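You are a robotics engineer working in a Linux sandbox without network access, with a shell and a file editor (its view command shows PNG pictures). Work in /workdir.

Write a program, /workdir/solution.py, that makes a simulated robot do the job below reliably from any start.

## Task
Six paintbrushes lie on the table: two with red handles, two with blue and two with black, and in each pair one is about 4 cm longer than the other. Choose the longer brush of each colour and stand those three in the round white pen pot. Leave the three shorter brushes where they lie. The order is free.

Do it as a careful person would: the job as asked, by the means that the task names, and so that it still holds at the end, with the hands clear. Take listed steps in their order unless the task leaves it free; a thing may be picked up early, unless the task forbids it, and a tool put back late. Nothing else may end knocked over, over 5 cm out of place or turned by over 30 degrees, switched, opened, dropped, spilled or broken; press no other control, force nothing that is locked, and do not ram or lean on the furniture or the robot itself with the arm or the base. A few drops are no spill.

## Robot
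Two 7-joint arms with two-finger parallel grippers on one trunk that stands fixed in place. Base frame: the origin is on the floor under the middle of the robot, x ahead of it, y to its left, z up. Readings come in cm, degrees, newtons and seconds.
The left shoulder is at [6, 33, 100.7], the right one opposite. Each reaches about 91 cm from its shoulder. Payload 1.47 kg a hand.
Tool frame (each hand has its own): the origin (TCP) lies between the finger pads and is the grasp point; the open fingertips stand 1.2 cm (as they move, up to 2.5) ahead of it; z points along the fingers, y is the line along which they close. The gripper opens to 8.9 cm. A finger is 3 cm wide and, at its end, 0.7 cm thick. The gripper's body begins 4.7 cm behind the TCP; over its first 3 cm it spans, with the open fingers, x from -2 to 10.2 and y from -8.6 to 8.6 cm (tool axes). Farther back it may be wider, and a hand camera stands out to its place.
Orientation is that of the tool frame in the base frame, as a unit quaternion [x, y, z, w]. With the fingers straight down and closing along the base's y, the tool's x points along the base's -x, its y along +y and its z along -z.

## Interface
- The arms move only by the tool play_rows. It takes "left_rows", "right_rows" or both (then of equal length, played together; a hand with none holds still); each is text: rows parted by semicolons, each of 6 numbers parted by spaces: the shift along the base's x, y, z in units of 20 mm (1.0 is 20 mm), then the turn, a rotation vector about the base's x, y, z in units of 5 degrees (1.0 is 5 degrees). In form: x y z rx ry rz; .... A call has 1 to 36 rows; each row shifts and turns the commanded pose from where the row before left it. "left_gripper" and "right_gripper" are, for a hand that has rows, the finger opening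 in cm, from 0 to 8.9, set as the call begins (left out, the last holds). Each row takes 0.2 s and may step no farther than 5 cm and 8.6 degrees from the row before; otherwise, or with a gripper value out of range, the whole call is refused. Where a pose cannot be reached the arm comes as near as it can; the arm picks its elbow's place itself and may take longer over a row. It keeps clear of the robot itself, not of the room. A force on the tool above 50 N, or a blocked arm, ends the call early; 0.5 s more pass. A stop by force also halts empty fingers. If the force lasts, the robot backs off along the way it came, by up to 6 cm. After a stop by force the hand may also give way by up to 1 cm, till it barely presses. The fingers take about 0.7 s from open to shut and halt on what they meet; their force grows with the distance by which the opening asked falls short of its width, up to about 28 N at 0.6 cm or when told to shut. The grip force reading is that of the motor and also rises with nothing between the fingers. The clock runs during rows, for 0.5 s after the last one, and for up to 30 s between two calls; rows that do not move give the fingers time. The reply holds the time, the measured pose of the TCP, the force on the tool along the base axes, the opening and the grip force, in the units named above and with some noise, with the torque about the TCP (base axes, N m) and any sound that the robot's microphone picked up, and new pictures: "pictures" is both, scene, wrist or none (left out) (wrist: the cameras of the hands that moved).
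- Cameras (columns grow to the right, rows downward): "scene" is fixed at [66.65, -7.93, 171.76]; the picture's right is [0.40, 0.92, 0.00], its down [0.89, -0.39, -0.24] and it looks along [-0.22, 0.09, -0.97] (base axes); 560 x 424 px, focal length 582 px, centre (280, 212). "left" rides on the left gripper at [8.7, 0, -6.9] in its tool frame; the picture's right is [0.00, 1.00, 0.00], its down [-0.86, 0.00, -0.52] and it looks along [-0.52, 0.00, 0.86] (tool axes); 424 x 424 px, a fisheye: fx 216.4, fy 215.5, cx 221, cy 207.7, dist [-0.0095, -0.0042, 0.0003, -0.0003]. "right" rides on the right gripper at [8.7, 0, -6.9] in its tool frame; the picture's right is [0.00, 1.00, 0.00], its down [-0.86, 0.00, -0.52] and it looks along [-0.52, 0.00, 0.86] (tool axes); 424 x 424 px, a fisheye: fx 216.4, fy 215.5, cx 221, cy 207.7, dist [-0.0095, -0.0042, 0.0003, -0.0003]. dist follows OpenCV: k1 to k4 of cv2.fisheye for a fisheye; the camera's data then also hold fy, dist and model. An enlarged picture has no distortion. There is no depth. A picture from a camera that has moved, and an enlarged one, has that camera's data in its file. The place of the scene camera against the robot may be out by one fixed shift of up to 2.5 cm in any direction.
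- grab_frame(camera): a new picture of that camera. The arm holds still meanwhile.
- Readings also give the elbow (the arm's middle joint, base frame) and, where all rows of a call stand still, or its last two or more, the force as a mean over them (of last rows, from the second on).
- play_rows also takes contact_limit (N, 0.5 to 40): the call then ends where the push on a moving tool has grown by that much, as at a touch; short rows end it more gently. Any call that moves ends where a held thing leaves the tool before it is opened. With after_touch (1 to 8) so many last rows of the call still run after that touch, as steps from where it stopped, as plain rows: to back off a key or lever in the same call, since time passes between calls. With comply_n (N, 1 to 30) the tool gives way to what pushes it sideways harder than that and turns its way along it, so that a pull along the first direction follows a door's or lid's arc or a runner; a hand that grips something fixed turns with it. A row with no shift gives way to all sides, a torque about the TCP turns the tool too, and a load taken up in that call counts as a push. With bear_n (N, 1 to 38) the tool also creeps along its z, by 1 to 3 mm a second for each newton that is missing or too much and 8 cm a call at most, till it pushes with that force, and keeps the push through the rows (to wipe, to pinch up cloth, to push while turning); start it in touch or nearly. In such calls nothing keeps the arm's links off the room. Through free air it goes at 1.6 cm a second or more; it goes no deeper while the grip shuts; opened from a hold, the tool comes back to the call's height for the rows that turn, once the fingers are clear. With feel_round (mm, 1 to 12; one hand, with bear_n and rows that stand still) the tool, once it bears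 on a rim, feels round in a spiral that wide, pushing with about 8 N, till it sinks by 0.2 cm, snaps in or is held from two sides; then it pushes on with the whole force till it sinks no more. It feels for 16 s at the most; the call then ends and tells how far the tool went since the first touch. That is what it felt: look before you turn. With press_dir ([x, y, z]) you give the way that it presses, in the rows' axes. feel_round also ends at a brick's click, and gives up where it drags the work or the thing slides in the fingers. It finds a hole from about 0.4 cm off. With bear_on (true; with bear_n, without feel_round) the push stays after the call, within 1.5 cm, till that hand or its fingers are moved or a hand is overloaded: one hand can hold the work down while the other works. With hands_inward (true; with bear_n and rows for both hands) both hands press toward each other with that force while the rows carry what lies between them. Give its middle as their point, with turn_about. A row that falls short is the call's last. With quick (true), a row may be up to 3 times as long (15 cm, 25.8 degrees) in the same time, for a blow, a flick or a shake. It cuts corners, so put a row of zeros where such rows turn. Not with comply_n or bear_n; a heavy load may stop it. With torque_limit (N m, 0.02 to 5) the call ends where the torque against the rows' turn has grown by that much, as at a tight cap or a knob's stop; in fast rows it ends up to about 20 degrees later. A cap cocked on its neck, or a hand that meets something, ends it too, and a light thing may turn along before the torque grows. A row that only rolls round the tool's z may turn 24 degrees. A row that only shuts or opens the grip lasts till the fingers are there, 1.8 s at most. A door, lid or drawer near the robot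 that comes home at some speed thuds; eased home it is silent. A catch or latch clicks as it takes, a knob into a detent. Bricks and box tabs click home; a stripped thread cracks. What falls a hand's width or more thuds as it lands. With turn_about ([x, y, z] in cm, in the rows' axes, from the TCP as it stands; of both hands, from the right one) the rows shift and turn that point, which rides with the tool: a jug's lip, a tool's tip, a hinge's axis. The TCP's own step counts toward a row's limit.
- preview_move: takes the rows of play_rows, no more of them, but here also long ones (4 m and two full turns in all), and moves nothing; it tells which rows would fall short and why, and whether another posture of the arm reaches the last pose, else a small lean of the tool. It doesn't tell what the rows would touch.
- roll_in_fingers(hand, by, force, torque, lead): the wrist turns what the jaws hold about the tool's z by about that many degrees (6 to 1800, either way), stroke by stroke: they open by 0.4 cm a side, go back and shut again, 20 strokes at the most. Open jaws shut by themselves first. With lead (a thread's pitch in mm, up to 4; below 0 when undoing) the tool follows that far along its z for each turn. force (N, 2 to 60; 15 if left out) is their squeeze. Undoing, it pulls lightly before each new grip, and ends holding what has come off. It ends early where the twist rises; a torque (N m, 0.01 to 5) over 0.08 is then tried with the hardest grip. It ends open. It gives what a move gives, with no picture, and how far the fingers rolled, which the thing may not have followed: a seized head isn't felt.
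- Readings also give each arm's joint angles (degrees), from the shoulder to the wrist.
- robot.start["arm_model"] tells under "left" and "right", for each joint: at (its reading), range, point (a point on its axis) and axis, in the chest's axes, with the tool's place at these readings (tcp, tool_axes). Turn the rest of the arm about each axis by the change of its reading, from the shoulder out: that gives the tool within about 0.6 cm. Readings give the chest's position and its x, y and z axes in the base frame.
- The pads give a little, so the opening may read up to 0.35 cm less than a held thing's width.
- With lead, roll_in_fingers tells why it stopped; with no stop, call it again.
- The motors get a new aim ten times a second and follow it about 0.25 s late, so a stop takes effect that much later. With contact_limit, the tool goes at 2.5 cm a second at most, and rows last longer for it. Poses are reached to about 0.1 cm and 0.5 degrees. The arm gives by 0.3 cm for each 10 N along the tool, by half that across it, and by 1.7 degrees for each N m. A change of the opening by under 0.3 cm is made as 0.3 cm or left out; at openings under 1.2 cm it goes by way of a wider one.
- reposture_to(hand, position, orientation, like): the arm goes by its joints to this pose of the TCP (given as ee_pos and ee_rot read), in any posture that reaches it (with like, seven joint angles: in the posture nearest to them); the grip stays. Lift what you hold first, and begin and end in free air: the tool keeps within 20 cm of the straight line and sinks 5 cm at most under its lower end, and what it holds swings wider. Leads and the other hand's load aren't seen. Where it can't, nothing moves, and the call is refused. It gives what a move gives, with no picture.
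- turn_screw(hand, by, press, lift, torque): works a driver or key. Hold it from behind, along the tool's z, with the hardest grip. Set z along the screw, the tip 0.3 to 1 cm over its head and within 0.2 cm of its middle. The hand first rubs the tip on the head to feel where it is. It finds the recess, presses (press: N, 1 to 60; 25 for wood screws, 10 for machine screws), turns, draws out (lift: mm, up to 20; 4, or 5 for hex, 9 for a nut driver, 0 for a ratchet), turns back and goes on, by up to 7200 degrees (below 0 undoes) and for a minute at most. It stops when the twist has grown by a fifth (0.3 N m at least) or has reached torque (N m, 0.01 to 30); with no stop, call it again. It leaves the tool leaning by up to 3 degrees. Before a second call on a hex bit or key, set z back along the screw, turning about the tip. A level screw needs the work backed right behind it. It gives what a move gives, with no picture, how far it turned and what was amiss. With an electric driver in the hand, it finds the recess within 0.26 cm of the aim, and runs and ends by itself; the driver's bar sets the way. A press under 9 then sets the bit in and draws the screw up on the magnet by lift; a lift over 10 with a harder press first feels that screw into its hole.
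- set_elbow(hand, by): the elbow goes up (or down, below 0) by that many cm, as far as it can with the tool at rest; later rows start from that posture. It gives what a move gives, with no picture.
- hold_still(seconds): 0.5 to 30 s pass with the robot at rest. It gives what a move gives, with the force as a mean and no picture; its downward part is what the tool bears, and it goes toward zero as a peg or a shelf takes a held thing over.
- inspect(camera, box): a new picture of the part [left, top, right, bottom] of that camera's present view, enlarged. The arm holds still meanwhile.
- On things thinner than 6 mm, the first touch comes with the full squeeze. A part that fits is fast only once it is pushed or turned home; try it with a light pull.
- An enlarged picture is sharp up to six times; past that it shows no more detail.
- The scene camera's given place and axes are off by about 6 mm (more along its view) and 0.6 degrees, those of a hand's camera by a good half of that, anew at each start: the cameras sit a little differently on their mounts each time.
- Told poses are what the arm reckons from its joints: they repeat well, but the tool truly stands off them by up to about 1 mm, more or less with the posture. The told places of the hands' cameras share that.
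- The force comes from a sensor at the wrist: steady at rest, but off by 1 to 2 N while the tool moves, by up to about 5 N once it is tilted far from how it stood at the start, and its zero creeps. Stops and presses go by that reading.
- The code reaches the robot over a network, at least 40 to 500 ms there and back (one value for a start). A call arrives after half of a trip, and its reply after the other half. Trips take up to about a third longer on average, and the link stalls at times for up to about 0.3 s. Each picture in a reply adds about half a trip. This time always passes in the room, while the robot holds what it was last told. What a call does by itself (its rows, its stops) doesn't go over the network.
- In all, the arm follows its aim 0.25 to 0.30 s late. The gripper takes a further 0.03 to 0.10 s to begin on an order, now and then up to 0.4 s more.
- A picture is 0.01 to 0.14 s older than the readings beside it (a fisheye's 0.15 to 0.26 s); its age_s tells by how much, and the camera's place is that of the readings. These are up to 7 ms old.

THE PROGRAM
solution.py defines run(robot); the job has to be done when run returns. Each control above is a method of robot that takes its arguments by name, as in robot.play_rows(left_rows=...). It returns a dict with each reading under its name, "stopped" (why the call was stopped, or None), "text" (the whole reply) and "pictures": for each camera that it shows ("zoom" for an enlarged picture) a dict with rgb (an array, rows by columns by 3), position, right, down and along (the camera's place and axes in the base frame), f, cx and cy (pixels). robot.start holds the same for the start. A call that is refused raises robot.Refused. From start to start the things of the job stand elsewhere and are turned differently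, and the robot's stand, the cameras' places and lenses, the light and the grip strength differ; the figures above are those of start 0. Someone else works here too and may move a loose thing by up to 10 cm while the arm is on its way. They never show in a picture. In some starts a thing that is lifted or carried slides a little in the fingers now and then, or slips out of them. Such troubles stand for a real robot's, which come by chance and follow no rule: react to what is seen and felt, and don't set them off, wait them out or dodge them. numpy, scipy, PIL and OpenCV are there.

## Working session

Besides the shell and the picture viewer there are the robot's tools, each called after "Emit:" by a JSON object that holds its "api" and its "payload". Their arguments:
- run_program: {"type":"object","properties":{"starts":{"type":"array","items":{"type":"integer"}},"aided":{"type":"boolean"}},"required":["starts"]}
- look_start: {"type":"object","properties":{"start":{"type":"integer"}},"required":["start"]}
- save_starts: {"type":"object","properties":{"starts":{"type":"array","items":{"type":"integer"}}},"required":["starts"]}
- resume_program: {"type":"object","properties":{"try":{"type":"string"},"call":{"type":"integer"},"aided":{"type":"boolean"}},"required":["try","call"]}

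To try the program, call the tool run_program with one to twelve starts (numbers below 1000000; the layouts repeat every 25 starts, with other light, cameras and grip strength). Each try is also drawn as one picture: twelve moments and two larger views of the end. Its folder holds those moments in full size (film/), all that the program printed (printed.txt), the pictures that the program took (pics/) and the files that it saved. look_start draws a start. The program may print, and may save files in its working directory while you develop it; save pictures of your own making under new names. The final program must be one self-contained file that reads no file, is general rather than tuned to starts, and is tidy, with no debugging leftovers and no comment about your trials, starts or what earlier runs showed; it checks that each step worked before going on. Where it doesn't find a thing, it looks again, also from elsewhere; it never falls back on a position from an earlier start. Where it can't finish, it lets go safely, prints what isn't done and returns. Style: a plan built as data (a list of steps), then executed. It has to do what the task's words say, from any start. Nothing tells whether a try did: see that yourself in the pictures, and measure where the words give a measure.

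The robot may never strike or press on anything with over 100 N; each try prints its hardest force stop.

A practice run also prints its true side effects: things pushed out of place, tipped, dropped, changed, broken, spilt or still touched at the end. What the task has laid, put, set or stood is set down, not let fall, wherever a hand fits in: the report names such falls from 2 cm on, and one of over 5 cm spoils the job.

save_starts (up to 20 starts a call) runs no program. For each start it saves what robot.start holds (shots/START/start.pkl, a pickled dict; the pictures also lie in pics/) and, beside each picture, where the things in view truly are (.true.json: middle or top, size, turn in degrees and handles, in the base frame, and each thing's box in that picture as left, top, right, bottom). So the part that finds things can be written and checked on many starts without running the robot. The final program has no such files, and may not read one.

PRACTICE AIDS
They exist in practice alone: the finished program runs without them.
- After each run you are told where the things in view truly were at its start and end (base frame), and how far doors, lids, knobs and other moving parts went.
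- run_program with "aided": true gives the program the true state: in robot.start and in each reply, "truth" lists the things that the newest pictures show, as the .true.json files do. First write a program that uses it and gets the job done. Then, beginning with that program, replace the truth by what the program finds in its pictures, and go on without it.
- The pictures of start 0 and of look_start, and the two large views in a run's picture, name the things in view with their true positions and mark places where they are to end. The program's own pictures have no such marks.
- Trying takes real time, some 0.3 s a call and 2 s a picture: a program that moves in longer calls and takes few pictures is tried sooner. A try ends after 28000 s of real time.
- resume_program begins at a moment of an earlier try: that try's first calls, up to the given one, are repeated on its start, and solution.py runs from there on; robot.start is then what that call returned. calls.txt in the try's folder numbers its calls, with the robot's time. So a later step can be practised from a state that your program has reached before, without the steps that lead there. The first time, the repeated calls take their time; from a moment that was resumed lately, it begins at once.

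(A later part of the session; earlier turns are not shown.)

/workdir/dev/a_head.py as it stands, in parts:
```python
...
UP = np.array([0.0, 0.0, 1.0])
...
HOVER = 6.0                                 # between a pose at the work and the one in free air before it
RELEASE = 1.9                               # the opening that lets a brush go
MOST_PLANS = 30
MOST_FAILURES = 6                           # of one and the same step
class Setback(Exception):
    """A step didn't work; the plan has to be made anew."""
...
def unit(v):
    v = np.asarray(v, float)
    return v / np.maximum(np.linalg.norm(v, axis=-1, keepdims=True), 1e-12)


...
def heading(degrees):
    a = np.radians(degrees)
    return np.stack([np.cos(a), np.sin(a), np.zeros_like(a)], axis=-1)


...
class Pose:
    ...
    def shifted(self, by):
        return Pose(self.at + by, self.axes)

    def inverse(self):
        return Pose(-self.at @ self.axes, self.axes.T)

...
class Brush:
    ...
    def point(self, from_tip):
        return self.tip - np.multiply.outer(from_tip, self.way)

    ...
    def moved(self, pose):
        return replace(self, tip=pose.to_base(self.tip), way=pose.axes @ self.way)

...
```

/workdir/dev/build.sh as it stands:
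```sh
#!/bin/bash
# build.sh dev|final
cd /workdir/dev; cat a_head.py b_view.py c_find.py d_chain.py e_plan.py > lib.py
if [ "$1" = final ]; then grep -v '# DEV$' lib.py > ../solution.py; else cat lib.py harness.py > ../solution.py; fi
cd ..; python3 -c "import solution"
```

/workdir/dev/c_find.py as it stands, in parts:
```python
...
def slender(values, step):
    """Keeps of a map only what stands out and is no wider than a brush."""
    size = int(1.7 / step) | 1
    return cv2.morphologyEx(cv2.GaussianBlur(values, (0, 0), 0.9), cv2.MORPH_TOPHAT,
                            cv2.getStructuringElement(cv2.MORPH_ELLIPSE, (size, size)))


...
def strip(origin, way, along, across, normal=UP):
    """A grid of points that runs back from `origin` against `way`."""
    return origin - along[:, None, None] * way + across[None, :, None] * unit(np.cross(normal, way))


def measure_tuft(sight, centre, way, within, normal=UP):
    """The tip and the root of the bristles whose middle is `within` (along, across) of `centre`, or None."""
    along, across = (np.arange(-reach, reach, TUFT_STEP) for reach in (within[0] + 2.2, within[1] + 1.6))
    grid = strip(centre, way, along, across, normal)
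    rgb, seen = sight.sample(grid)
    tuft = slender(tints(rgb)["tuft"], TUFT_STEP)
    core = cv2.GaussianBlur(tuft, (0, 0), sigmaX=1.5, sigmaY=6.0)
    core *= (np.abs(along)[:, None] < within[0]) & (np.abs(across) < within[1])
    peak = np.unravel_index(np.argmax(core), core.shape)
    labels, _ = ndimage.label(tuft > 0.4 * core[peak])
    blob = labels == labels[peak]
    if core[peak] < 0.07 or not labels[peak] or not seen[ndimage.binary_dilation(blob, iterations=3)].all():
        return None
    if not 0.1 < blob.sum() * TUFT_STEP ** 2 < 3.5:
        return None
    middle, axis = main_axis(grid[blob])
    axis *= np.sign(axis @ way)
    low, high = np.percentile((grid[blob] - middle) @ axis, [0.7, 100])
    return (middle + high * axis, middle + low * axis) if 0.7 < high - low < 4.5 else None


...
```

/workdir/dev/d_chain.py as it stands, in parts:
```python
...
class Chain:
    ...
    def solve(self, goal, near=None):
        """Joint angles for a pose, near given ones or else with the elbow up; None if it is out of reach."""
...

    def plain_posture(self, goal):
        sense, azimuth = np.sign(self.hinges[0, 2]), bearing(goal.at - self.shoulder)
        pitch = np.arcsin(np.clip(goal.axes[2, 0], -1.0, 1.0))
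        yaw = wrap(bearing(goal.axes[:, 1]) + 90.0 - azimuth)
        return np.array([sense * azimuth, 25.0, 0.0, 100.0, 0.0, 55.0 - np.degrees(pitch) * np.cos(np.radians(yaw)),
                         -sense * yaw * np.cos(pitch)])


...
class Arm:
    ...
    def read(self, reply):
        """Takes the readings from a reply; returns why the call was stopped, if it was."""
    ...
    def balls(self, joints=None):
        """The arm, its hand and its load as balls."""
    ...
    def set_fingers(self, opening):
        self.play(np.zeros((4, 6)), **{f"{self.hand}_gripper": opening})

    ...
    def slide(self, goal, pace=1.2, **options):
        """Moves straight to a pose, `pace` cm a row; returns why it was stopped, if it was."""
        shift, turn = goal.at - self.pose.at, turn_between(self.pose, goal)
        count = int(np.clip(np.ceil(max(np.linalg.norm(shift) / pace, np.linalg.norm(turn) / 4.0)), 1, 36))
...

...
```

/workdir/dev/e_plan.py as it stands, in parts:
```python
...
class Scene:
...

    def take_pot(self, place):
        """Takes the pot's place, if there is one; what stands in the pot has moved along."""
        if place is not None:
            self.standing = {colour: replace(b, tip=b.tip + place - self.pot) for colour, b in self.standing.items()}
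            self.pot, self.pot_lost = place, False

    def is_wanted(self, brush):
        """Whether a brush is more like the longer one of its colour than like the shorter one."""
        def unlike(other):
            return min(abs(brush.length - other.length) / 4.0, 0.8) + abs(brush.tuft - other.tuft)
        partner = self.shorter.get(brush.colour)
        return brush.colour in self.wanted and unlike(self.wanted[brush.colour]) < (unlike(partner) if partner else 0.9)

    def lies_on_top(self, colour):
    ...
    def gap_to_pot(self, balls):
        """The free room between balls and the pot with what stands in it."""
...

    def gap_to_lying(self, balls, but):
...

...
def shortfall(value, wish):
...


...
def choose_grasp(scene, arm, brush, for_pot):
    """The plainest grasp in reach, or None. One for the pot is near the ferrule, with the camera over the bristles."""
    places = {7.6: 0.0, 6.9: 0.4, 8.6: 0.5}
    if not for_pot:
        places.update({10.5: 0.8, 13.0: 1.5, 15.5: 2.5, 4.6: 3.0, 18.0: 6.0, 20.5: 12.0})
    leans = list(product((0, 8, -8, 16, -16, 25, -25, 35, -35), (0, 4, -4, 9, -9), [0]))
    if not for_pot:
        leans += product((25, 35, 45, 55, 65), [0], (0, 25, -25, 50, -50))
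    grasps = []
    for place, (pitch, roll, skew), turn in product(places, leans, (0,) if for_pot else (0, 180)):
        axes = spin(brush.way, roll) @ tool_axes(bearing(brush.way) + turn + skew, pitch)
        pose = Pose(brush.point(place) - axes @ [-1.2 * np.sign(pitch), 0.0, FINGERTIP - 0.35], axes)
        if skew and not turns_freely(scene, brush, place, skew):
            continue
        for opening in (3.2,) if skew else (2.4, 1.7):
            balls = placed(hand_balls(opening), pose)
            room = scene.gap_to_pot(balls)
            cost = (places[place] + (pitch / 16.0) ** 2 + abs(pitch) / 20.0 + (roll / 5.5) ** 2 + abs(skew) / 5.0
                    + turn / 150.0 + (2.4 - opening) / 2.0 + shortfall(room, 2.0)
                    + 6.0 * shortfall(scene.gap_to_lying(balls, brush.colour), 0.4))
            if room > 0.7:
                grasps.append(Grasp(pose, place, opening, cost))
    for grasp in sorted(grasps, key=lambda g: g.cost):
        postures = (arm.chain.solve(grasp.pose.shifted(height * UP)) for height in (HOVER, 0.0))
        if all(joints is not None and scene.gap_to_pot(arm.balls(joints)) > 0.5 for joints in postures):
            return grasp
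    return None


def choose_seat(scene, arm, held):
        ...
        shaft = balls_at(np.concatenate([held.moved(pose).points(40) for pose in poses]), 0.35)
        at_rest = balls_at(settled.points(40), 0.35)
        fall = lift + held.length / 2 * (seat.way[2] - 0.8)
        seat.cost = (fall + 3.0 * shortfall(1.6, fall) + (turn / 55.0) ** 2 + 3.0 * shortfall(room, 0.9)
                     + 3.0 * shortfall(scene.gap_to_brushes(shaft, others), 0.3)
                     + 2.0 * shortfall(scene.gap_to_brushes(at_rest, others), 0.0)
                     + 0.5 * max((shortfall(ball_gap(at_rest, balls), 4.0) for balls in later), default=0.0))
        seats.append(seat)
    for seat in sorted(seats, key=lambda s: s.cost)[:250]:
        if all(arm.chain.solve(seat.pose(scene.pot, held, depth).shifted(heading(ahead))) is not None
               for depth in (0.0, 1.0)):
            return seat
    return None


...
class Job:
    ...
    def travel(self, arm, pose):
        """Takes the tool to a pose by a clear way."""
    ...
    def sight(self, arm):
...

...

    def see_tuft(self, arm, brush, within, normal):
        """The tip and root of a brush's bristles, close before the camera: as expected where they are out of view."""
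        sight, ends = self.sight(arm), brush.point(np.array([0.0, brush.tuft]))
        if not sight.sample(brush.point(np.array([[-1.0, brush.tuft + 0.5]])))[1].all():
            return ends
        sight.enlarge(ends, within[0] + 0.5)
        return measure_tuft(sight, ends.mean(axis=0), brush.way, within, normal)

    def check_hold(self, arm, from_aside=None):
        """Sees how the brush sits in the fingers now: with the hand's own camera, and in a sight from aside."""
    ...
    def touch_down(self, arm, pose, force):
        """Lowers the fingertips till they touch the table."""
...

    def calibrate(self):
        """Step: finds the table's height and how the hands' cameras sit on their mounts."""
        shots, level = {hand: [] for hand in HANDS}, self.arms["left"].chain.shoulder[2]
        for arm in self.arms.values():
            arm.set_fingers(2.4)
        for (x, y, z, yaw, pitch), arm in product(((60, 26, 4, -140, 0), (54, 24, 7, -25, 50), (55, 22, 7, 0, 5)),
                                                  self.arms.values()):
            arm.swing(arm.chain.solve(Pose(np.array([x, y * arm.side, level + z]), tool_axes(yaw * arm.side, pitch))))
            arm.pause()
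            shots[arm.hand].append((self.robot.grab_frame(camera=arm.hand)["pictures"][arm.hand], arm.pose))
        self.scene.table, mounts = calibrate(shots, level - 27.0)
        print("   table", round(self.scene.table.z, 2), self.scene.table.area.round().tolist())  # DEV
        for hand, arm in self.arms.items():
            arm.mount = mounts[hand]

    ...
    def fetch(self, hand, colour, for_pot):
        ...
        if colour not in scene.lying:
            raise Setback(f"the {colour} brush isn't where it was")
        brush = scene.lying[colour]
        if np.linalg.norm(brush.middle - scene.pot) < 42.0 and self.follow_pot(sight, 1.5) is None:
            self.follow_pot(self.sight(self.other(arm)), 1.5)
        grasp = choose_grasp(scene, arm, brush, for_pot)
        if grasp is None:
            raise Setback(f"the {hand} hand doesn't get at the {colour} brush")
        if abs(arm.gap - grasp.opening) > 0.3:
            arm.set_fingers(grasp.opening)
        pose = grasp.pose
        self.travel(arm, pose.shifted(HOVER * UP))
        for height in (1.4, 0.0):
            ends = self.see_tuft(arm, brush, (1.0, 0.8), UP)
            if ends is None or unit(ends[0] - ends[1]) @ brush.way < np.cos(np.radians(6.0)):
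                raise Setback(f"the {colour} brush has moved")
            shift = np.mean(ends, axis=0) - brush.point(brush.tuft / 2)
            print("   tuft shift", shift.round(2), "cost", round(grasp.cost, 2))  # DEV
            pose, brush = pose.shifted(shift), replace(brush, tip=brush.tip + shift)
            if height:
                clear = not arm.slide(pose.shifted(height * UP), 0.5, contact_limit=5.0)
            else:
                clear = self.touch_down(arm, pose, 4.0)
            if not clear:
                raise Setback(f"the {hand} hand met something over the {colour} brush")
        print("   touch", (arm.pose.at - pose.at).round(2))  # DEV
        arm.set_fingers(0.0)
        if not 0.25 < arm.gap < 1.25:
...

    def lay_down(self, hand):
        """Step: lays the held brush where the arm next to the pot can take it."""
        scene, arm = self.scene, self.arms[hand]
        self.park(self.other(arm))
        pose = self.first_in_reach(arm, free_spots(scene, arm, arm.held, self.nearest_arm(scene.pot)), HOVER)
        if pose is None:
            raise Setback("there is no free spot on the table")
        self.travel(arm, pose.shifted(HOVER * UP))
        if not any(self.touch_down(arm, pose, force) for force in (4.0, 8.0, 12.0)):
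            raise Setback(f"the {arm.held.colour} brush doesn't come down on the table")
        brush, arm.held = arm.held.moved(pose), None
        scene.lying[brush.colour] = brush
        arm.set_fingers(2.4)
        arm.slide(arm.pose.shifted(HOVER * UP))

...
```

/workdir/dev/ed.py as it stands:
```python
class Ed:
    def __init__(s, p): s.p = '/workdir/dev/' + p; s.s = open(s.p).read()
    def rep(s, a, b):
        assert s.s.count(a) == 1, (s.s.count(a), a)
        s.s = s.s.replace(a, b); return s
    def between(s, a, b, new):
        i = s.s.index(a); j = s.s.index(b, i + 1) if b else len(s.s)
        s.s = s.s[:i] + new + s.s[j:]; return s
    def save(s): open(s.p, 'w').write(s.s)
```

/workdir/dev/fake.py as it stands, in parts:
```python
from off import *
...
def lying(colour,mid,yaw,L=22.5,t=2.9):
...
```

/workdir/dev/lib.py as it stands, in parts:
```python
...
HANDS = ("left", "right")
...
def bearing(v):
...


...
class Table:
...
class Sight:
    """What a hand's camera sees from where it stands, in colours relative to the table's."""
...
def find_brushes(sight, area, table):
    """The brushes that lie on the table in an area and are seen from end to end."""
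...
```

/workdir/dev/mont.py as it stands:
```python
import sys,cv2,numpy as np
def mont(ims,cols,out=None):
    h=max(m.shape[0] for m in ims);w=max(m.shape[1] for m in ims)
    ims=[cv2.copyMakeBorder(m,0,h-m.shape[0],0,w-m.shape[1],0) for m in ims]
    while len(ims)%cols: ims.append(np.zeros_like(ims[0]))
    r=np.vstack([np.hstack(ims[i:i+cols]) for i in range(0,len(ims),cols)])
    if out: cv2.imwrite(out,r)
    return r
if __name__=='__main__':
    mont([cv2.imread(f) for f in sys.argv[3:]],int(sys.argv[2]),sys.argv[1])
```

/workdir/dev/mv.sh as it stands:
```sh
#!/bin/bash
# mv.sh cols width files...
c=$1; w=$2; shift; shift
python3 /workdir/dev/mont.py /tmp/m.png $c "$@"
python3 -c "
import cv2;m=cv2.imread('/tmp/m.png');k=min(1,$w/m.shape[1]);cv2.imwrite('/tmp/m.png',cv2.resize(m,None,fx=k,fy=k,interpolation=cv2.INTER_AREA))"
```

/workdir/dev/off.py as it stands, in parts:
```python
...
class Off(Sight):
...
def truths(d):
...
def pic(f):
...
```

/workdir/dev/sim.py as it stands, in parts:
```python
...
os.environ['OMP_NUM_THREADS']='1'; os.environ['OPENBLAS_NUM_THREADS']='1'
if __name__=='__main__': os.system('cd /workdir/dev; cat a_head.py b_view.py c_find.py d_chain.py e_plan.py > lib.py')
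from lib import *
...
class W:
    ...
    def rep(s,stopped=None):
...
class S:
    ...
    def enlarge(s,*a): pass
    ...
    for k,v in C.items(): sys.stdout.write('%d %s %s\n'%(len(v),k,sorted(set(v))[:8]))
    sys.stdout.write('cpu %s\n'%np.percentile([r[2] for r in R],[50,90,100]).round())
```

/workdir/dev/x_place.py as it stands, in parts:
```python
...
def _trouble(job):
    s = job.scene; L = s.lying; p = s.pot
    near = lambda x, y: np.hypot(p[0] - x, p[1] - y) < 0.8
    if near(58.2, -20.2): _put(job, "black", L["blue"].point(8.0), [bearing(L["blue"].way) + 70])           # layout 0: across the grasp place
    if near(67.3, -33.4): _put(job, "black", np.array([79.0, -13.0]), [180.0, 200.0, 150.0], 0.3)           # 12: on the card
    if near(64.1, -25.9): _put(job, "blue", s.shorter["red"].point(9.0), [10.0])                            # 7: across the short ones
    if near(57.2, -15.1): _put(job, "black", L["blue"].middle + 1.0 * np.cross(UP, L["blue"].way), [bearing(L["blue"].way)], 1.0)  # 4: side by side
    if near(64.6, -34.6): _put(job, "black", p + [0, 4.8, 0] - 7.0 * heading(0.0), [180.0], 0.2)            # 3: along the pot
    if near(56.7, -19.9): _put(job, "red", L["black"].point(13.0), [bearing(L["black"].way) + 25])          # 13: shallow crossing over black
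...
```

View /workdir/runs/019_start79/film.png

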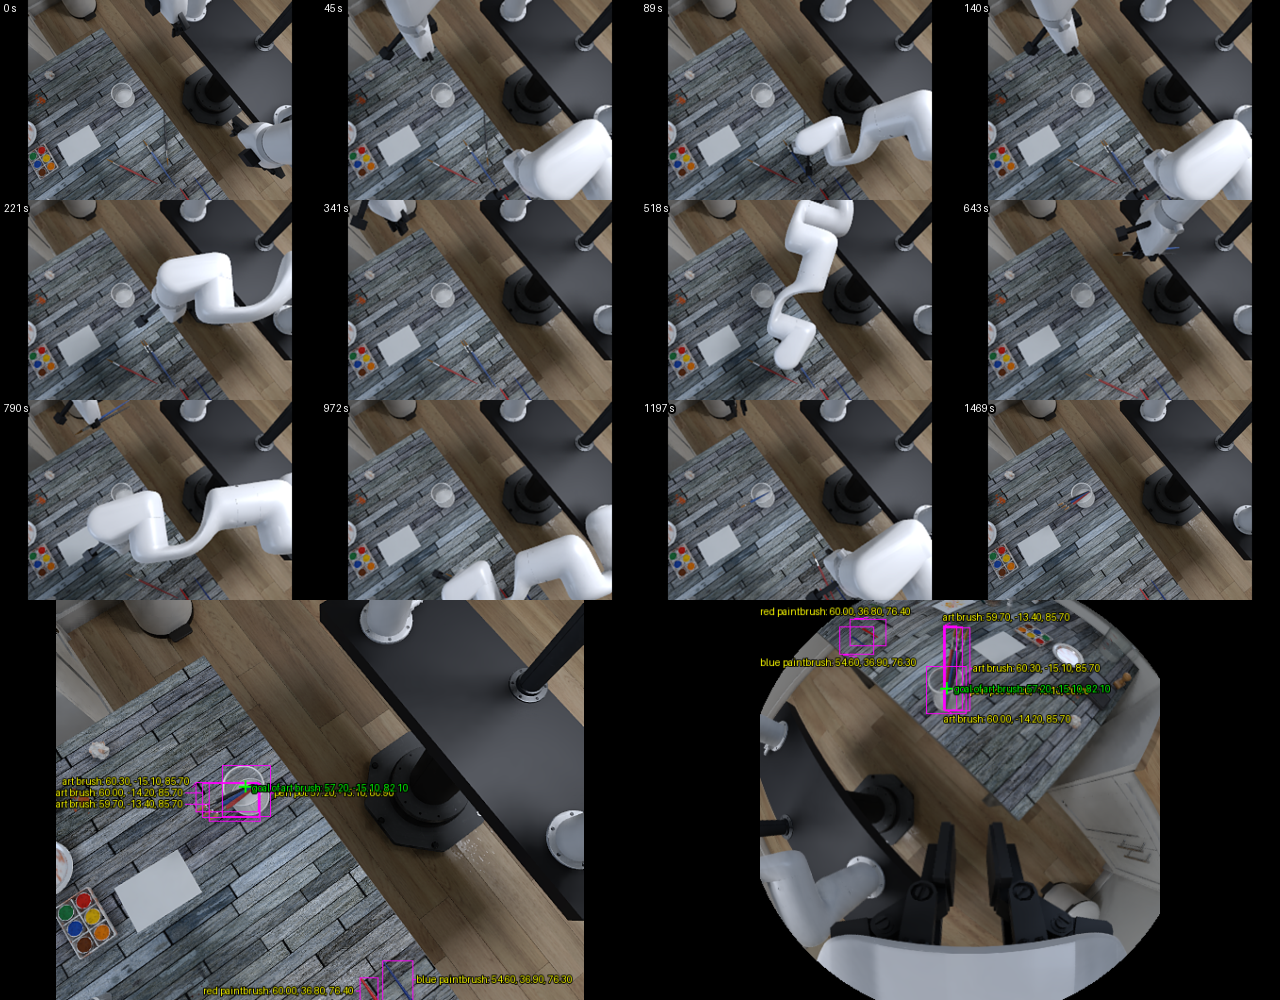

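```bash
cd /workdir; grep -B17 -A22 "go into the pot freely" runs/019_start88/log.txt | grep -v "hold_s l" | sed 's/^ *//; s/; the commanded.*//; s/stopped in row//; s/(right hand)//' | cut -c1-150; echo; grep -E "^(fetch|setb)|seen red.* 2[0-9]\.[0-9] [23]|tuft shift" runs/019_start88/log.txt | sed -n '/PUT/,/slipped/p' | cut -c1-70| tr -s ' ' | tr '\n' ';'
```

```text
. 445.9 hold_s r [61.42, -17.42, 102.66] 0.93 [2.0, -0.9, 1.1] [14, 2, 4, 143, 7, -30, -5]  
T [62.5, -17.2, 98.6] 18.0 79 [87.4, 109.7] inhand [-3.2, 0.1, 2.7] [0.97, -0.01, -0.25]
swivel black 0.84 0.8 -1.25 0.0
hold -0.58 [-3.69, 0.0, 2.97] [0.972, 0.0, -0.235] aside
pot [ 57.39 -20.    76.06] left
seat [-2.5  1.3  0.6] 14 25 1.47
. 449.6 repost r [61.64, -17.44, 103.0] 0.93 [1.6, -1.2, 1.1] [3, -3, 11, 136, -14, -4, 14]  
. 450.8 hold_s r [61.63, -17.25, 102.9] 0.93 [1.4, 0.1, 0.9] [2, -3, 11, 136, -15, -4, 15]  
. 452.6 repost l [41.11, 13.89, 111.07] 2.41 [0.1, 0.2, -0.5] [12, -38, -3, 144, 57, 57, -88]  
. 453.9 hold_s r [61.67, -17.55, 103.08] 0.93 [1.4, -1.9, 2.4] [1, -4, 12, 136, -16, -4, 16]  
T [61.8, -17.3, 98.7] 16.0 69 [88.3, 109.1] inhand [-3.3, -0.2, 2.9] [0.95, -0.01, -0.3]
T [61.9, -17.7, 98.9] 15.0 69 [88.5, 109.3] inhand [-3.2, 0.2, 2.7] [0.95, -0.01, -0.3]
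swivel black 0.94 0.83 -0.37 -0.27
hold 0.1 [-3.59, 0.0, 2.95] [0.972, 0.0, -0.235] aside
pot [ 57.49 -19.9   76.06] left
. 456.5 play_r r [61.6, -17.25, 102.78] 0.93 [1.4, -0.2, 0.0] [4, -3, 10, 136, -13, -5, 13]  
. 459.0 play_r r [61.35, -17.63, 100.47] 0.93 [4.0, -0.3, 7.0] [-12, 2, 17, 126, -91, -7, 85]  
setback: the black brush doesn't go into the pot freely
back_off
. 460.8 hold_s r [61.25, -17.61, 100.43] 0.93 [2.4, -0.3, 4.3] [-12, 2, 17, 126, -91, -7, 85]  
. 462.6 hold_s r [61.17, -17.61, 100.07] 0.93 [2.5, -0.4, 3.5] [-12, 2, 17, 126, -92, -7, 86]  
. 464.3 play_r r [61.11, -17.89, 102.82] 0.93 [1.7, -1.2, 1.9] [4, -4, 6, 137, -32, -6, 30]  
stand right black
seat [-2.5  1.3  0.6] 14 25 1.47
. 466.2 repost r [61.82, -17.92, 103.35] 0.93 [4.2, -6.1, 4.4] [10, -3, 1, 136, -26, -5, 24]  
. 467.5 hold_s r [61.33, -16.79, 102.42] 0.93 [-0.9, 4.1, -2.7] [11, -3, 2, 136, -25, -5, 23]  
. 468.9 repost l [35.19, 19.44, 111.04] 2.41 [0.8, 0.9, -1.8] [1, -53, -9, 154, 56, 70, -92]  
. 470.1 hold_s r [60.66, -15.39, 100.99] 0.93 [-6.7, 16.1, -13.6] [14, -2, 0, 137, -21, -5, 20]  
T [61.2, -16.5, 97.8] 16.0 67 [87.5, 108.0] inhand [-2.3, 1.2, 2.2] [0.95, 0.0, -0.3]
T [60.8, -15.7, 97.6] 19.0 66 [87.3, 107.9] inhand [-2.5, 0.3, 2.2] [0.96, -0.02, -0.28]
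. 472.1 hold_s r [59.9, -15.34, 100.5] 0.93 [-11.0, 15.9, -12.8] [6, -3, 7, 138, -31, -5, 29]  
setback: the black brush has shifted too far in the fingers
back_off
. 473.9 hold_s r [62.85, -20.6, 105.47] 0.93 [14.0, -21.2, 22.9] [4, -4, 3, 134, -30, -6, 28]  
. 475.6 hold_s r [61.46, -17.29, 102.15] 0.81 [2.4, 1.1, -3.3] [19, -3, -5, 136, -15, -4, 14]  
lay_down right
. 477.2 repost l [37.86, 42.44, 113.56] 2.41 [-2.3, 3.1, -4.8] [-28, -36, -8, 129, 30, 82, -83]  
. 478.5 hold_s r [60.28, -15.04, 100.34] 0.93 [-5.7, 16.0, -16.2] [18, -2, -2, 137, -16, -4, 16]  
. 480.9 repost r [65.72, -16.22, 103.03] 0.93 [-6.6, 26.0, 3.1] [16, 4, 0, 127, 8, -1, -11]  ODD [ 10.   4.   1. 126.  16.  -0. -19.]
. 482.2 hold_s r [66.64, -19.24, 103.79] 0.93 [-2.0, 21.1, 5.4] [13, 4, 0, 126, 11, -1, -14]  

setback: PUT red [52. 7.] -71; seen red [54.44 7.25 76.41] -88.1 22.7 2.88;fetch right red True; seen red [54.59 7.26 76.41] -87.8 22.7 2.96; tuft shift [-0.06 0.28 -0. ] cost 1.65;setback: the red brush has moved;fetch right red True; seen red [54.6 7.23 76.41] -87.9 22.7 2.96; tuft shift [-0.04 0.32 -0. ] cost 1.81;setback: the red brush has moved;fetch right red True; seen red [54.59 7.25 76.41] -87.9 22.7 2.96; tuft shift [-0.01 0.24 -0. ] cost 1.83;setback: the red brush has moved;fetch right red True; seen red [54.59 7.28 76.41] -87.9 22.7 2.92; tuft shift [-0.03 0.26 -0. ] cost 1.71; tuft shift [0.01 0.33 0. ] cost 1.71;setback: the red brush has slipped out of the fingers;
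```

```bash
cd /workdir; cat > dev/wob.py <<'EOF'
import glob,re,sys,numpy as np
rows=[];ins=[]
for f in glob.glob('/workdir/runs/%s_*/log.txt'%sys.argv[1]):
    prev={}
    for l in open(f):
        m=re.match(r'\s+\. ([\d.]+) (\w+) ([lr]) (\[.*?\]) ([\d.-]+) (\[.*?\]) (\[.*?\])(.*)',l)
        if not m: continue
        p,F,j=(np.array(eval(m.group(k))) for k in (4,6,7)); h=m.group(3)
        if h in prev:
            if m.group(2)=='hold_s' and 'stopped' not in prev[h][2]: rows.append((j[5],np.linalg.norm(p-prev[h][0]),j[1],j[3],f.split('/')[-2]))
            if m.group(2)=='play_r' and p[2]>88 and 0.5<np.linalg.norm(p-prev[h][0])<9: ins.append((min(abs(j[5]),abs(prev[h][1][5]))*(j[5]*prev[h][1][5]>0),abs(j[4]-prev[h][1][4])))
        prev[h]=(p,j,l)
a=np.array([r[:4] for r in rows]); b=np.array(ins)
for lo,hi in ((0,4),(4,8),(8,12),(12,18),(18,30),(30,180)):
    k=(abs(a[:,0])>=lo)&(abs(a[:,0])<hi); q=(b[:,0]>=lo)&(b[:,0]<hi)
    print(lo,hi,k.sum(),np.percentile(a[k,1],[50,90,100]).round(2) if k.any() else '','| j5 change in slides',q.sum(),np.percentile(b[q,1],[50,90,100]).round() if q.any() else '')
print(sorted({(r[4],int(r[0]),int(r[2]),int(r[3])) for r in rows if r[1]>0.25 and '019_start88' not in r[4]}))
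print('calm near 0:',sorted({(int(r[0]),int(r[2]),int(r[3])) for r in rows if r[1]<0.25 and abs(r[0])<8}))
EOF
python3 dev/wob.py "01[0-9]"
```

```text
0 4 15 [0.05 2.08 3.25] | j5 change in slides 23 [ 3. 17. 51.]
4 8 36 [0.04 1.83 7.81] | j5 change in slides 17 [ 2. 48. 78.]
8 12 35 [0.03 0.07 0.12] | j5 change in slides 12 [0. 2. 2.]
12 18 171 [0.03 0.07 0.23] | j5 change in slides 55 [ 1.  6. 21.]
18 30 190 [0.02 0.07 0.12] | j5 change in slides 142 [ 2.  8. 27.]
30 180 1924 [0.03 0.08 0.52] | j5 change in slides 331 [ 2.  9. 26.]
[('012_start29', 73, 58, 48), ('019_start79', 78, 47, 46)]
calm near 0: [(-7, 1, 131), (-7, 2, 126), (-7, 2, 140), (-7, 11, 122), (-7, 29, 100), (-6, 30, 99), (-5, 29, 99), (-5, 29, 100), (-5, 38, 133), (-4, -3, 136), (-4, 10, 114), (-3, 0, 136), (-2, -2, 135), (-1, 12, 119), (0, 12, 119), (1, 5, 125), (2, 5, 126), (4, 22, 112), (5, -12, 139), (7, -2, 134), (7, 6, 121)]
```

```bash
cd /workdir/dev; cat > /tmp/e5.py <<'EOF'
from ed import Ed
Ed('a_head.py').rep('''MOST_PLANS = 30''', '''WRIST_BEND = 11.0                           # at the least, for fine work: a straight wrist is unsteady
MOST_PLANS = 30''').save()
Ed('d_chain.py').rep('''    def plain_posture(''', '''    def solve_path(self, poses):
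        """Joint angles for poses passed in turn with the wrist bent all the way, or None."""
        postures = [None]
        for pose in poses:
            postures.append(self.solve(pose, postures[-1]))
            if postures[-1] is None or postures[-1][5] * np.sign(postures[1][5]) < WRIST_BEND:
                return None
        return postures[1:]

    def plain_posture(''').save()
Ed('c_find.py').rep("np.argmax(core), core.shape", "np.argmax(core * (2.0 - np.abs(across) / within[1])), core.shape").save()
e = Ed('e_plan.py')
e.rep('''        postures = (arm.chain.solve(grasp.pose.shifted(height * UP)) for height in (HOVER, 0.0))
        if all(joints is not None and scene.gap_to_pot(arm.balls(joints)) > 0.5 for joints in postures):
''', '''        postures = arm.chain.solve_path([grasp.pose.shifted(HOVER * UP), grasp.pose])
        if postures and all(scene.gap_to_pot(arm.balls(joints)) > 0.5 for joints in postures):
''')
e.rep('''    for seat in sorted(seats, key=lambda s: s.cost)[:250]:
        if all(arm.chain.solve(seat.pose(scene.pot, held, depth).shifted(heading(ahead))) is not None
               for depth in (0.0, 1.0)):
''', '''    for seat in sorted(seats, key=lambda s: s.cost):
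        if arm.chain.solve_path(seat.pose(scene.pot + heading(ahead), held, depth) for depth in (0.0, 0.3, 0.6, 1.0)):
''')
e.rep('''                    + 6.0 * shortfall(scene.gap_to_lying(balls, brush.colour), 0.4))
''', '''                    + 6.0 * shortfall(scene.gap_to_lying(balls, brush.colour), 0.4)
                    + sum(0.6 * shortfall(np.linalg.norm(pose.at - snag), 2.5) for snag in scene.snags))
''')
e.rep('''
    def take_pot(self''', '''    snags: list = field(default_factory=list)       # the tool's places at grasps that failed

    def take_pot(self''')
e.rep('''        partner = self.shorter.get(brush.colour)
        return brush.colour in self.wanted and unlike(self.wanted[brush.colour]) < (unlike(partner) if partner else 0.9)
''', '''
        longer, shorter = self.wanted.get(brush.colour), self.shorter.get(brush.colour)
        if longer is None or (shorter and np.linalg.norm(brush.tip - shorter.tip) < 0.7):
            return False
        return unlike(longer) < (unlike(shorter) if shorter else 0.9)
''')
e.between('''        if abs(arm.gap - grasp.opening) > 0.3:''', '''    def lay_down(''', '''        if abs(arm.gap - grasp.opening) > 0.3:
            arm.set_fingers(grasp.opening)
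        self.travel(arm, grasp.pose.shifted(HOVER * UP))
        held = self.pinch(arm, brush, grasp).moved(arm.pose.inverse())
        way = unit(held.way * [1, 0, 1])
        arm.held = replace(held, tip=held.point(grasp.place) * [1, 0, 1] + grasp.place * way, way=way)
        del scene.lying[colour]
        arm.slide(arm.pose.shifted(HOVER * UP), 0.8)
        if for_pot:
            self.check_hold(arm)

''')
e.rep('''    def calibrate(self):''', '''    def pinch(self, arm, brush, grasp):
        """Comes down on a brush with an eye on its bristles and shuts the fingers; returns the brush as last seen."""
        pose = grasp.pose
        for height in (1.4, 0.0):
            ends = self.see_tuft(arm, brush)
            if ends is None or unit(ends[0] - ends[1]) @ brush.way < np.cos(np.radians(6.0)):
                raise Setback(f"the {brush.colour} brush has moved")
            shift = np.mean(ends, axis=0) - brush.point(brush.tuft / 2)
            print("   tuft shift", shift.round(2), "cost", round(grasp.cost, 2))  # DEV
            pose, brush = pose.shifted(shift), replace(brush, tip=brush.tip + shift)
            if height:
                clear = not arm.slide(pose.shifted(height * UP), 0.5, contact_limit=5.0)
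            else:
                clear = self.touch_down(arm, pose, 4.0)
            if not clear:
                self.scene.snags.append(pose.at)
                raise Setback(f"the {arm.hand} hand met something over the {brush.colour} brush")
        print("   touch", (arm.pose.at - pose.at).round(2))  # DEV
        arm.set_fingers(0.0)
        if not 0.25 < arm.gap < 1.25:
            self.scene.snags.append(pose.at)
            arm.set_fingers(grasp.opening + 0.4)
            raise Setback(f"the fingers didn't close on the {brush.colour} brush alone")
        return brush

    def calibrate(self):''')
e.rep("def see_tuft(self, arm, brush, within, normal):", "def see_tuft(self, arm, brush):")
e.rep('''        sight.enlarge(ends, within[0] + 0.5)
        return measure_tuft(sight, ends.mean(axis=0), brush.way, within, normal)''', '''        sight.enlarge(ends, 1.5)
        return measure_tuft(sight, ends.mean(axis=0), brush.way, (1.0, 0.8))''')
e.save()
Ed('c_find.py').rep("def measure_tuft(sight, centre, way, within, normal=UP):", "def measure_tuft(sight, centre, way, within):").rep("grid = strip(centre, way, along, across, normal)", "grid = strip(centre, way, along, across)").save()
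s=open('sim.py').read().replace("    sys.stdout.write('cpu","    sc=np.array([float(l.split()[-1]) for r in R for l in r[1] if l.startswith('   seat')]); sys.stdout.write('seat cost %s\\n'%np.percentile(sc,[50,75,90,97,100]).round(1))\n    sys.stdout.write('cpu"); open('sim.py','w').write(s)
EOF
PYTHONPATH=. python3 /tmp/e5.py && ./build.sh dev; cd ..; grep -n -m1 -B8 "the red brush has moved" <(sed -n '/PUT/,$p' runs/019_start88/log.txt) | cut -c1-120; python3 - <<'EOF'
import glob,json,numpy as np
for f in sorted(glob.glob('/workdir/runs/019_start88/pics/*right.json')):
    j=json.load(open(f))
    if j['position'][2]<93: print(f[-14:-11],np.round(j['position']),end='; ')
EOF
```

```text
17-   seen blue [58.11  8.39 76.41] 75.2 22.5 2.92
18-   seen red [54.59  7.26 76.41] -87.8 22.7 2.96
19-   seen black [51.44  5.58 76.41] -96.3 22.7 2.88
20-      . 160.9 play_r r [51.86, 14.05, 97.66] 1.66 [0.1, -0.2, 0.3] [48, 40, -4, 58, 3, 81, 132]  
21-      . 162.6 repost r [54.65, 5.4, 84.79] 1.66 [0.1, -0.5, 0.3] [38, 33, -2, 93, 10, 50, 117]  
22-      . 163.9 hold_s r [54.64, 5.41, 84.77] 1.66 [0.2, -0.3, 0.0] [38, 33, -2, 93, 10, 50, 117]  
23-   tuft shift [-0.06  0.28 -0.  ] cost 1.65
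24-      . 167.4 play_r r [54.68, 5.71, 80.03] 1.66 [0.1, -0.1, 0.0] [38, 37, -2, 94, 11, 44, 117]  
25:setback: the red brush has moved
200 [55. -4. 90.]; 203 [55. -4. 86.]; 227 [55. -4. 90.]; 231 [55. -4. 86.]; 255 [55. -4. 90.]; 259 [55. -4. 86.]; 281 [55. -4. 90.]; 285 [55. -4. 86.]; 291 [55. -4. 90.]; 399 [50. -7. 92.]; 402 [50. -6. 87.]; 464 [50. -7. 92.]; 468 [50. -7. 87.]; 474 [50. -7. 92.]; 604 [ 71. -41.  91.]; 607 [ 70. -41.  87.]; 613 [ 70. -40.  91.]; 669 [61. 20. 92.]; 673 [61. 20. 87.]; 679 [61. 20. 91.]; 
```

```bash
cd /workdir/dev; time python3 sim.py 40 90
```

```text
32 setback: the X brush has slipped out of the fingers [40, 41, 42, 43, 47, 48, 49, 50]
50 done: the three longer brushes stand in the pot [40, 41, 42, 43, 44, 45, 46, 47]
1 stand: OFFTABLE [81]
seat cost [1.5 2.5 2.5 2.6 3.8]
cpu [ 8. 13. 20.]
real	3m49.153s
user	7m32.543s
sys	0m0.154s
```

```bash
cd /workdir/runs/019_start88/pics; /workdir/dev/mv.sh 4 1200 200_right.png 201_zoom.png 203_right.png 204_zoom.png
```

```text
(no output)
```

View /tmp/m.png

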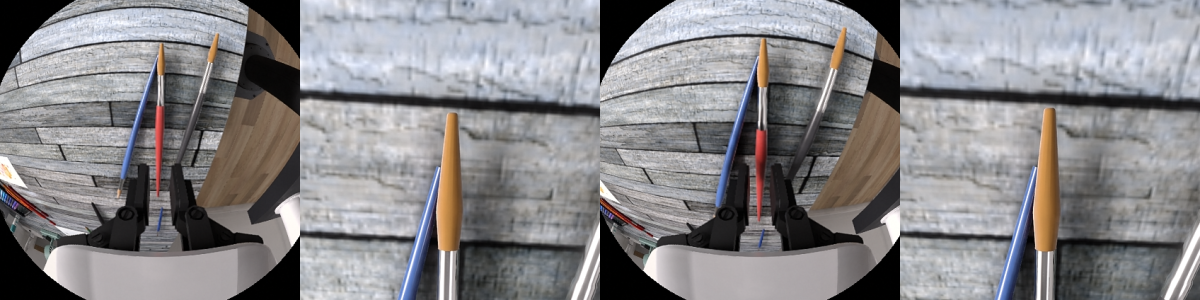

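```bash
cd /workdir/dev; cat t_find.py; cat > /tmp/t4.py <<'EOF'
import sys; sys.path.insert(0,'/workdir/dev')
from fake import *
d='/workdir/runs/019_start88/pics/'
class RR:
    def __init__(s,a): s.a=a
    def grab_frame(s,camera): return {'pictures':{camera:pic(d+'%03d_right'%s.a)}}
    def inspect(s,camera,box): return {'pictures':{'zoom':pic(d+'%03d_zoom'%(s.a+1))}}
old=lib.slender
for floor in (-9,-0.25,-0.15,-0.05):
    lib.slender=lambda v,s: old(np.maximum(v,floor),s); o=[]
    for a in (203,231,259,285):
        s=Sight(RR(a),'right',np.zeros(6),Table(76.06,np.array([[47,90],[-42,48.]])))
        b=lying('red',(54.53,7.54),-87.8,22.7); ends=b.point(np.array([0,2.9])); s.enlarge(ends,1.5)
        t=measure_tuft(s,ends.mean(0),b.way,(1.0,0.8)); o.append(t and (round(bearing(t[0]-t[1]),1),round(float(np.linalg.norm(t[0]-t[1])),2)))
    print(floor,o)
EOF
python3 /tmp/t4.py
```

```text
import sys; sys.path.insert(0,'/workdir/dev')
from off import *
for f in sorted(glob.glob('/workdir/runs/006_*/data.pkl')):
    d=pickle.load(open(f,'rb')); table=Table(*d['table']); T=truths(d['truth']); s=f.split('start')[1].split('/')[0]
    r=[t for t in T if t.colour=='red paintbrush'][0]
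    T+=[replace(r,tip=r.tip+[7,0,0]),replace(r,tip=r.tip-[7,0,0])]
    pot=np.array([t['centre'] for t in d['truth'] if t['name']=='pen pot'][0])
    for h in HANDS:
        S=Off(d[h][0]); area=d[h][1]; o=[]
        for b in find_brushes(S,area,table):
            t=min(T,key=lambda t:np.linalg.norm(t.tip-b.tip)); e=b.tip-t.tip
            if np.linalg.norm(e)>1.5: o.append(f'FALSE({b.colour} {b.tip[0]:.0f},{b.tip[1]:.0f} L{b.length:.1f} t{b.tuft:.1f})')
            else: o.append(f'{b.colour[:3]}{"L" if t.length>20 else "s"} {e[0]:+.1f},{e[1]:+.1f} a{wrap(bearing(b.way)-bearing(t.way)):+.0f} L{b.length-t.length:+.1f}')
        print(s,h[0],' | '.join(o))
    o=[]
    for S,area in ((Off(d['right'][0]),d['right'][1]),(Off(d['wleft']),around(pot,11)),(Off(d['wright']),around(pot,11))):
        p=find_pot(S,area,table); o.append(f'{None if p is None else (p-pot)[:2]} {np.array(lib.DEBUG[-1])}')
    print('     z%.2f'%table.z,'pot',*o)
-9 [(-88.6, 3.12), None, (-89.1, 3.12), (-88.5, 3.1)]
-0.25 [(-88.0, 3.1), (-88.2, 3.08), (-88.1, 3.12), (-88.3, 3.08)]
-0.15 [(-88.1, 3.08), (-88.0, 3.08), (-88.0, 3.04), (-88.0, 3.08)]
-0.05 [(-88.0, 3.08), (-87.9, 3.08), (-88.0, 3.04), (-88.1, 3.08)]
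```

```bash
cd /workdir/dev; cat > t_find.py <<'EOF'
import sys; sys.path.insert(0,'/workdir/dev')
from off import *
old=lib.slender
for floor in map(float,sys.argv[1:]):
  lib.slender=lambda v,s: old(np.maximum(v,floor),s); C=Counter(); E=[]
  for f in sorted(glob.glob('/workdir/runs/006_*/data.pkl')):
    d=pickle.load(open(f,'rb')); table=Table(*d['table']); T=truths(d['truth'])
    r=[t for t in T if t.colour=='red paintbrush'][0]
    T+=[replace(r,tip=r.tip+[7,0,0]),replace(r,tip=r.tip-[7,0,0])]
    for h in HANDS:
        for b in find_brushes(Off(d[h][0]),d[h][1],table):
            t=min(T,key=lambda t:np.linalg.norm(t.tip-b.tip)); e=np.linalg.norm(b.tip-t.tip)
            C[b.colour+('FALSE' if e>1.5 else 'L' if t.length>20 else 's')]+=1
            if e<1.5: E.append((e,abs(b.length-t.length)))
  print(floor,dict(C),np.percentile(E,[50,95,100],axis=0).T.round(2).tolist())
EOF
python3 t_find.py -9 -0.15
```

```text
-9.0 {'redL': 15, 'reds': 12, 'blueL': 22, 'blues': 12, 'blackL': 24, 'blacks': 12} [[0.23, 0.5, 0.9], [0.13, 0.46, 0.72]]
-0.15 {'redL': 15, 'reds': 12, 'blueL': 21, 'blues': 12, 'blackL': 24, 'blacks': 12} [[0.23, 0.5, 0.58], [0.14, 0.45, 0.72]]
```

```bash
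cd /workdir/dev; grep -B3 "no clear way" ../runs/019_start87/log.txt | cut -c1-120; cat > /tmp/e6.py <<'EOF'
from ed import Ed
c=Ed('c_find.py')
if 'np.maximum(values, -0.2)' not in c.s:
    c.rep("cv2.GaussianBlur(values, (0, 0), 0.9), cv2.MORPH_TOPHAT", "cv2.GaussianBlur(np.maximum(values, -0.2), (0, 0), 0.9), cv2.MORPH_TOPHAT").save()
x=Ed('x_place.py')
if '[79.0, -13.0]' in x.s: x.rep("np.array([79.0, -13.0]), [180.0, 200.0, 150.0], 0.3", "np.array([77.5, -18.0]), [140.0, 220.0, 120.0], 0.3").save()
EOF
PYTHONPATH=. python3 /tmp/e6.py; ./build.sh dev; cat x_place.py >> ../solution.py; cd ..; python3 -c "import solution"; python3 -c "
import json
print([(t['name'],t.get('centre'),t.get('size')) for t in json.load(open(__import__('glob').glob('/workdir/shots/12/pics/*scene.true.json')[0])) if 'card' in t['name']])"
```

```text
   touch [ 0.09 -0.01 -0.18]
      . 120.7 play_r r [59.81, -14.13, 78.55] 0.92 [0.0, -0.1, 0.1] [22, 33, -4, 104, 3, 44, 89]  
      . 122.9 play_r r [59.73, -14.19, 84.55] 0.92 [0.0, -0.2, 0.0] [23, 27, -4, 102, 2, 52, 90]  
setback: the right arm finds no clear wayTraceback (most recent call last):
  File "<string>", line 3, in <module>
    print([(t['name'],t.get('centre'),t.get('size')) for t in json.load(open(__import__('glob').glob('/workdir/shots/12/pics/*scene.true.json')[0])) if 'card' in t['name']])
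                                                                                                                                                                  ~^^^^^^^^
TypeError: string indices must be integers, not 'str'
```

Emit:
{"api": "run_program", "payload": {"starts": [87,79,88], "aided": true}}

```text
start 87: the program ran to its end; ended at 353 s after 386 calls; force stops 0; side effects: none; picture: runs/020_start87/film.png
truly, at the start (base frame, cm): art brush middle [70.9, 3.6, 76.5], turned 120.0 degrees; pen pot middle [67.3, -33.4, 80.9], turned -169.0 degrees; art brush middle [61.0, 10.0, 76.5], turned -90.0 degrees; art brush middle [54.5, -7.7, 76.5], turned -73.0 degrees
truly, at the end (base frame, cm): art brush middle [70.1, -31.8, 86.2], turned 21.0 degrees; pen pot middle [67.3, -33.4, 80.9], turned -168.0 degrees; art brush middle [70.2, -32.9, 85.7], turned 11.0 degrees; art brush middle [70.2, -33.7, 85.8], turned 5.0 degrees; blue paintbrush middle [53.0, 31.8, 76.3], turned 0.0 degrees; red paintbrush middle [60.0, 31.8, 76.4], turned 0.0 degrees
truly, parts that move: spray button slides from 0 (shut) to 5 (open) mm: -0 at the start, -0 to -0 on the way, -0 at the end
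setback: PUT black [ 78. -18.] 140 | setback: the blue brush has moved | setback: the blue brush isn't where it was | done: the three longer brushes stand in the pot | cpu 29

start 79: the program ran to its end; ended at 876 s after 929 calls; force stops 0; side effects: none; picture: runs/020_start79/film.png
truly, at the start (base frame, cm): art brush middle [71.7, 11.2, 76.5], turned -61.0 degrees; pen pot middle [57.2, -15.1, 80.9], turned 153.0 degrees; art brush middle [61.0, 15.0, 76.5], turned -90.0 degrees; art brush middle [52.8, 8.3, 76.5], turned 58.0 degrees; blue paintbrush middle [53.0, 36.8, 76.3], turned 0.0 degrees; red paintbrush middle [60.0, 36.8, 76.4], turned 0.0 degrees; black paintbrush middle [67.0, 36.8, 76.5], turned 0.0 degrees
truly, at the end (base frame, cm): art brush middle [60.0, -14.2, 85.7], turned 17.0 degrees; pen pot middle [57.2, -15.1, 80.9], turned 153.0 degrees; art brush middle [60.3, -15.0, 85.7], turned 13.0 degrees; art brush middle [59.8, -13.4, 85.7], turned 22.0 degrees; blue paintbrush middle [53.0, 36.8, 76.3], turned 0.0 degrees; red paintbrush middle [60.0, 36.8, 76.4], turned 0.0 degrees
truly, parts that move: spray button slides from 0 (shut) to 5 (open) mm: -0 at the start, -0 to -0 on the way, -0 at the end
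setback: PUT black [62. 15.] -90 | setback: not found: the longer black brush | setback: the fingers didn't close on the blue brush alone | done: the three longer brushes stand in the pot | cpu 57

start 88: the program ran to its end; ended at 423 s after 373 calls; force stops 0; side effects: none; picture: runs/020_start88/film.png
truly, at the start (base frame, cm): art brush middle [72.7, 5.6, 76.5], turned -109.0 degrees; pen pot middle [56.7, -19.9, 80.9], turned -116.0 degrees; art brush middle [58.0, 8.1, 76.5], turned 75.0 degrees; art brush middle [51.4, 5.6, 76.5], turned -96.0 degrees; blue paintbrush middle [53.0, 31.8, 76.3], turned 0.0 degrees
truly, at the end (base frame, cm): art brush middle [59.5, -18.8, 85.7], turned 24.0 degrees; pen pot middle [56.7, -19.9, 80.9], turned -116.0 degrees; art brush middle [59.7, -19.7, 85.8], turned 21.0 degrees; art brush middle [59.1, -18.1, 85.7], turned 31.0 degrees; blue paintbrush middle [53.0, 31.8, 76.3], turned 0.0 degrees; red paintbrush middle [60.0, 31.8, 76.4], turned 0.0 degrees
truly, parts that move: spray button slides from 0 (shut) to 5 (open) mm: -0 at the start, -0 to -0 on the way, -0 at the end
setback: PUT red [52.  7.] -71 | setback: the blue brush has slipped out of the fingers | done: the three longer brushes stand in the pot | cpu 25
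```

```bash
cd /workdir; grep -E "^stand|seat|    T " runs/020_start87/log.txt | grep -v "inhand" | cut -c1-80; dev/build.sh final; awk 'length>120 {print FILENAME": "FNR": "$0}' solution.py; python3 -m pyflakes solution.py 2>&1 | head; grep -n -i -E "DEV|debug|truth|start [0-9]" solution.py; wc -l solution.py
```

```text
stand right black
   seat [-2.8  0.   0.6] 0 32 0.81
    T [70.2, -33.5, 85.7] 0.0 54 [76.4, 95.1]
stand right blue
   seat [-2.5  1.3  0.6] 15 25 1.53
    T [70.2, -32.9, 85.7] 10.0 56 [76.3, 95.0]
    T [70.2, -33.7, 85.8] 5.0 54 [76.4, 95.1]
stand right red
   seat [-2.5  1.3  0.6] 15 25 1.55
    T [70.1, -31.8, 86.2] 21.0 52 [77.0, 95.3]
    T [70.2, -32.9, 85.7] 11.0 56 [76.3, 95.0]
solution.py: 1129:                 same = [s for s in sightings if s[-1].colour == brush.colour and np.linalg.norm(s[-1].tip - brush.tip) < 1.5]
solution.py: 1267:                 found[colour] = found.get(colour) or find_standing([earlier, sights[-1]], scene.pot, scene.wanted[colour])
python3.13: No module named pyflakes
1372 solution.py
```

```bash
cd /workdir/runs/020_start87/pics; f=$(ls *zoom.png | tail -3); echo $f; /workdir/dev/mv.sh 3 1200 $f
```

```text
417_zoom.png 418_zoom.png 422_zoom.png
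```

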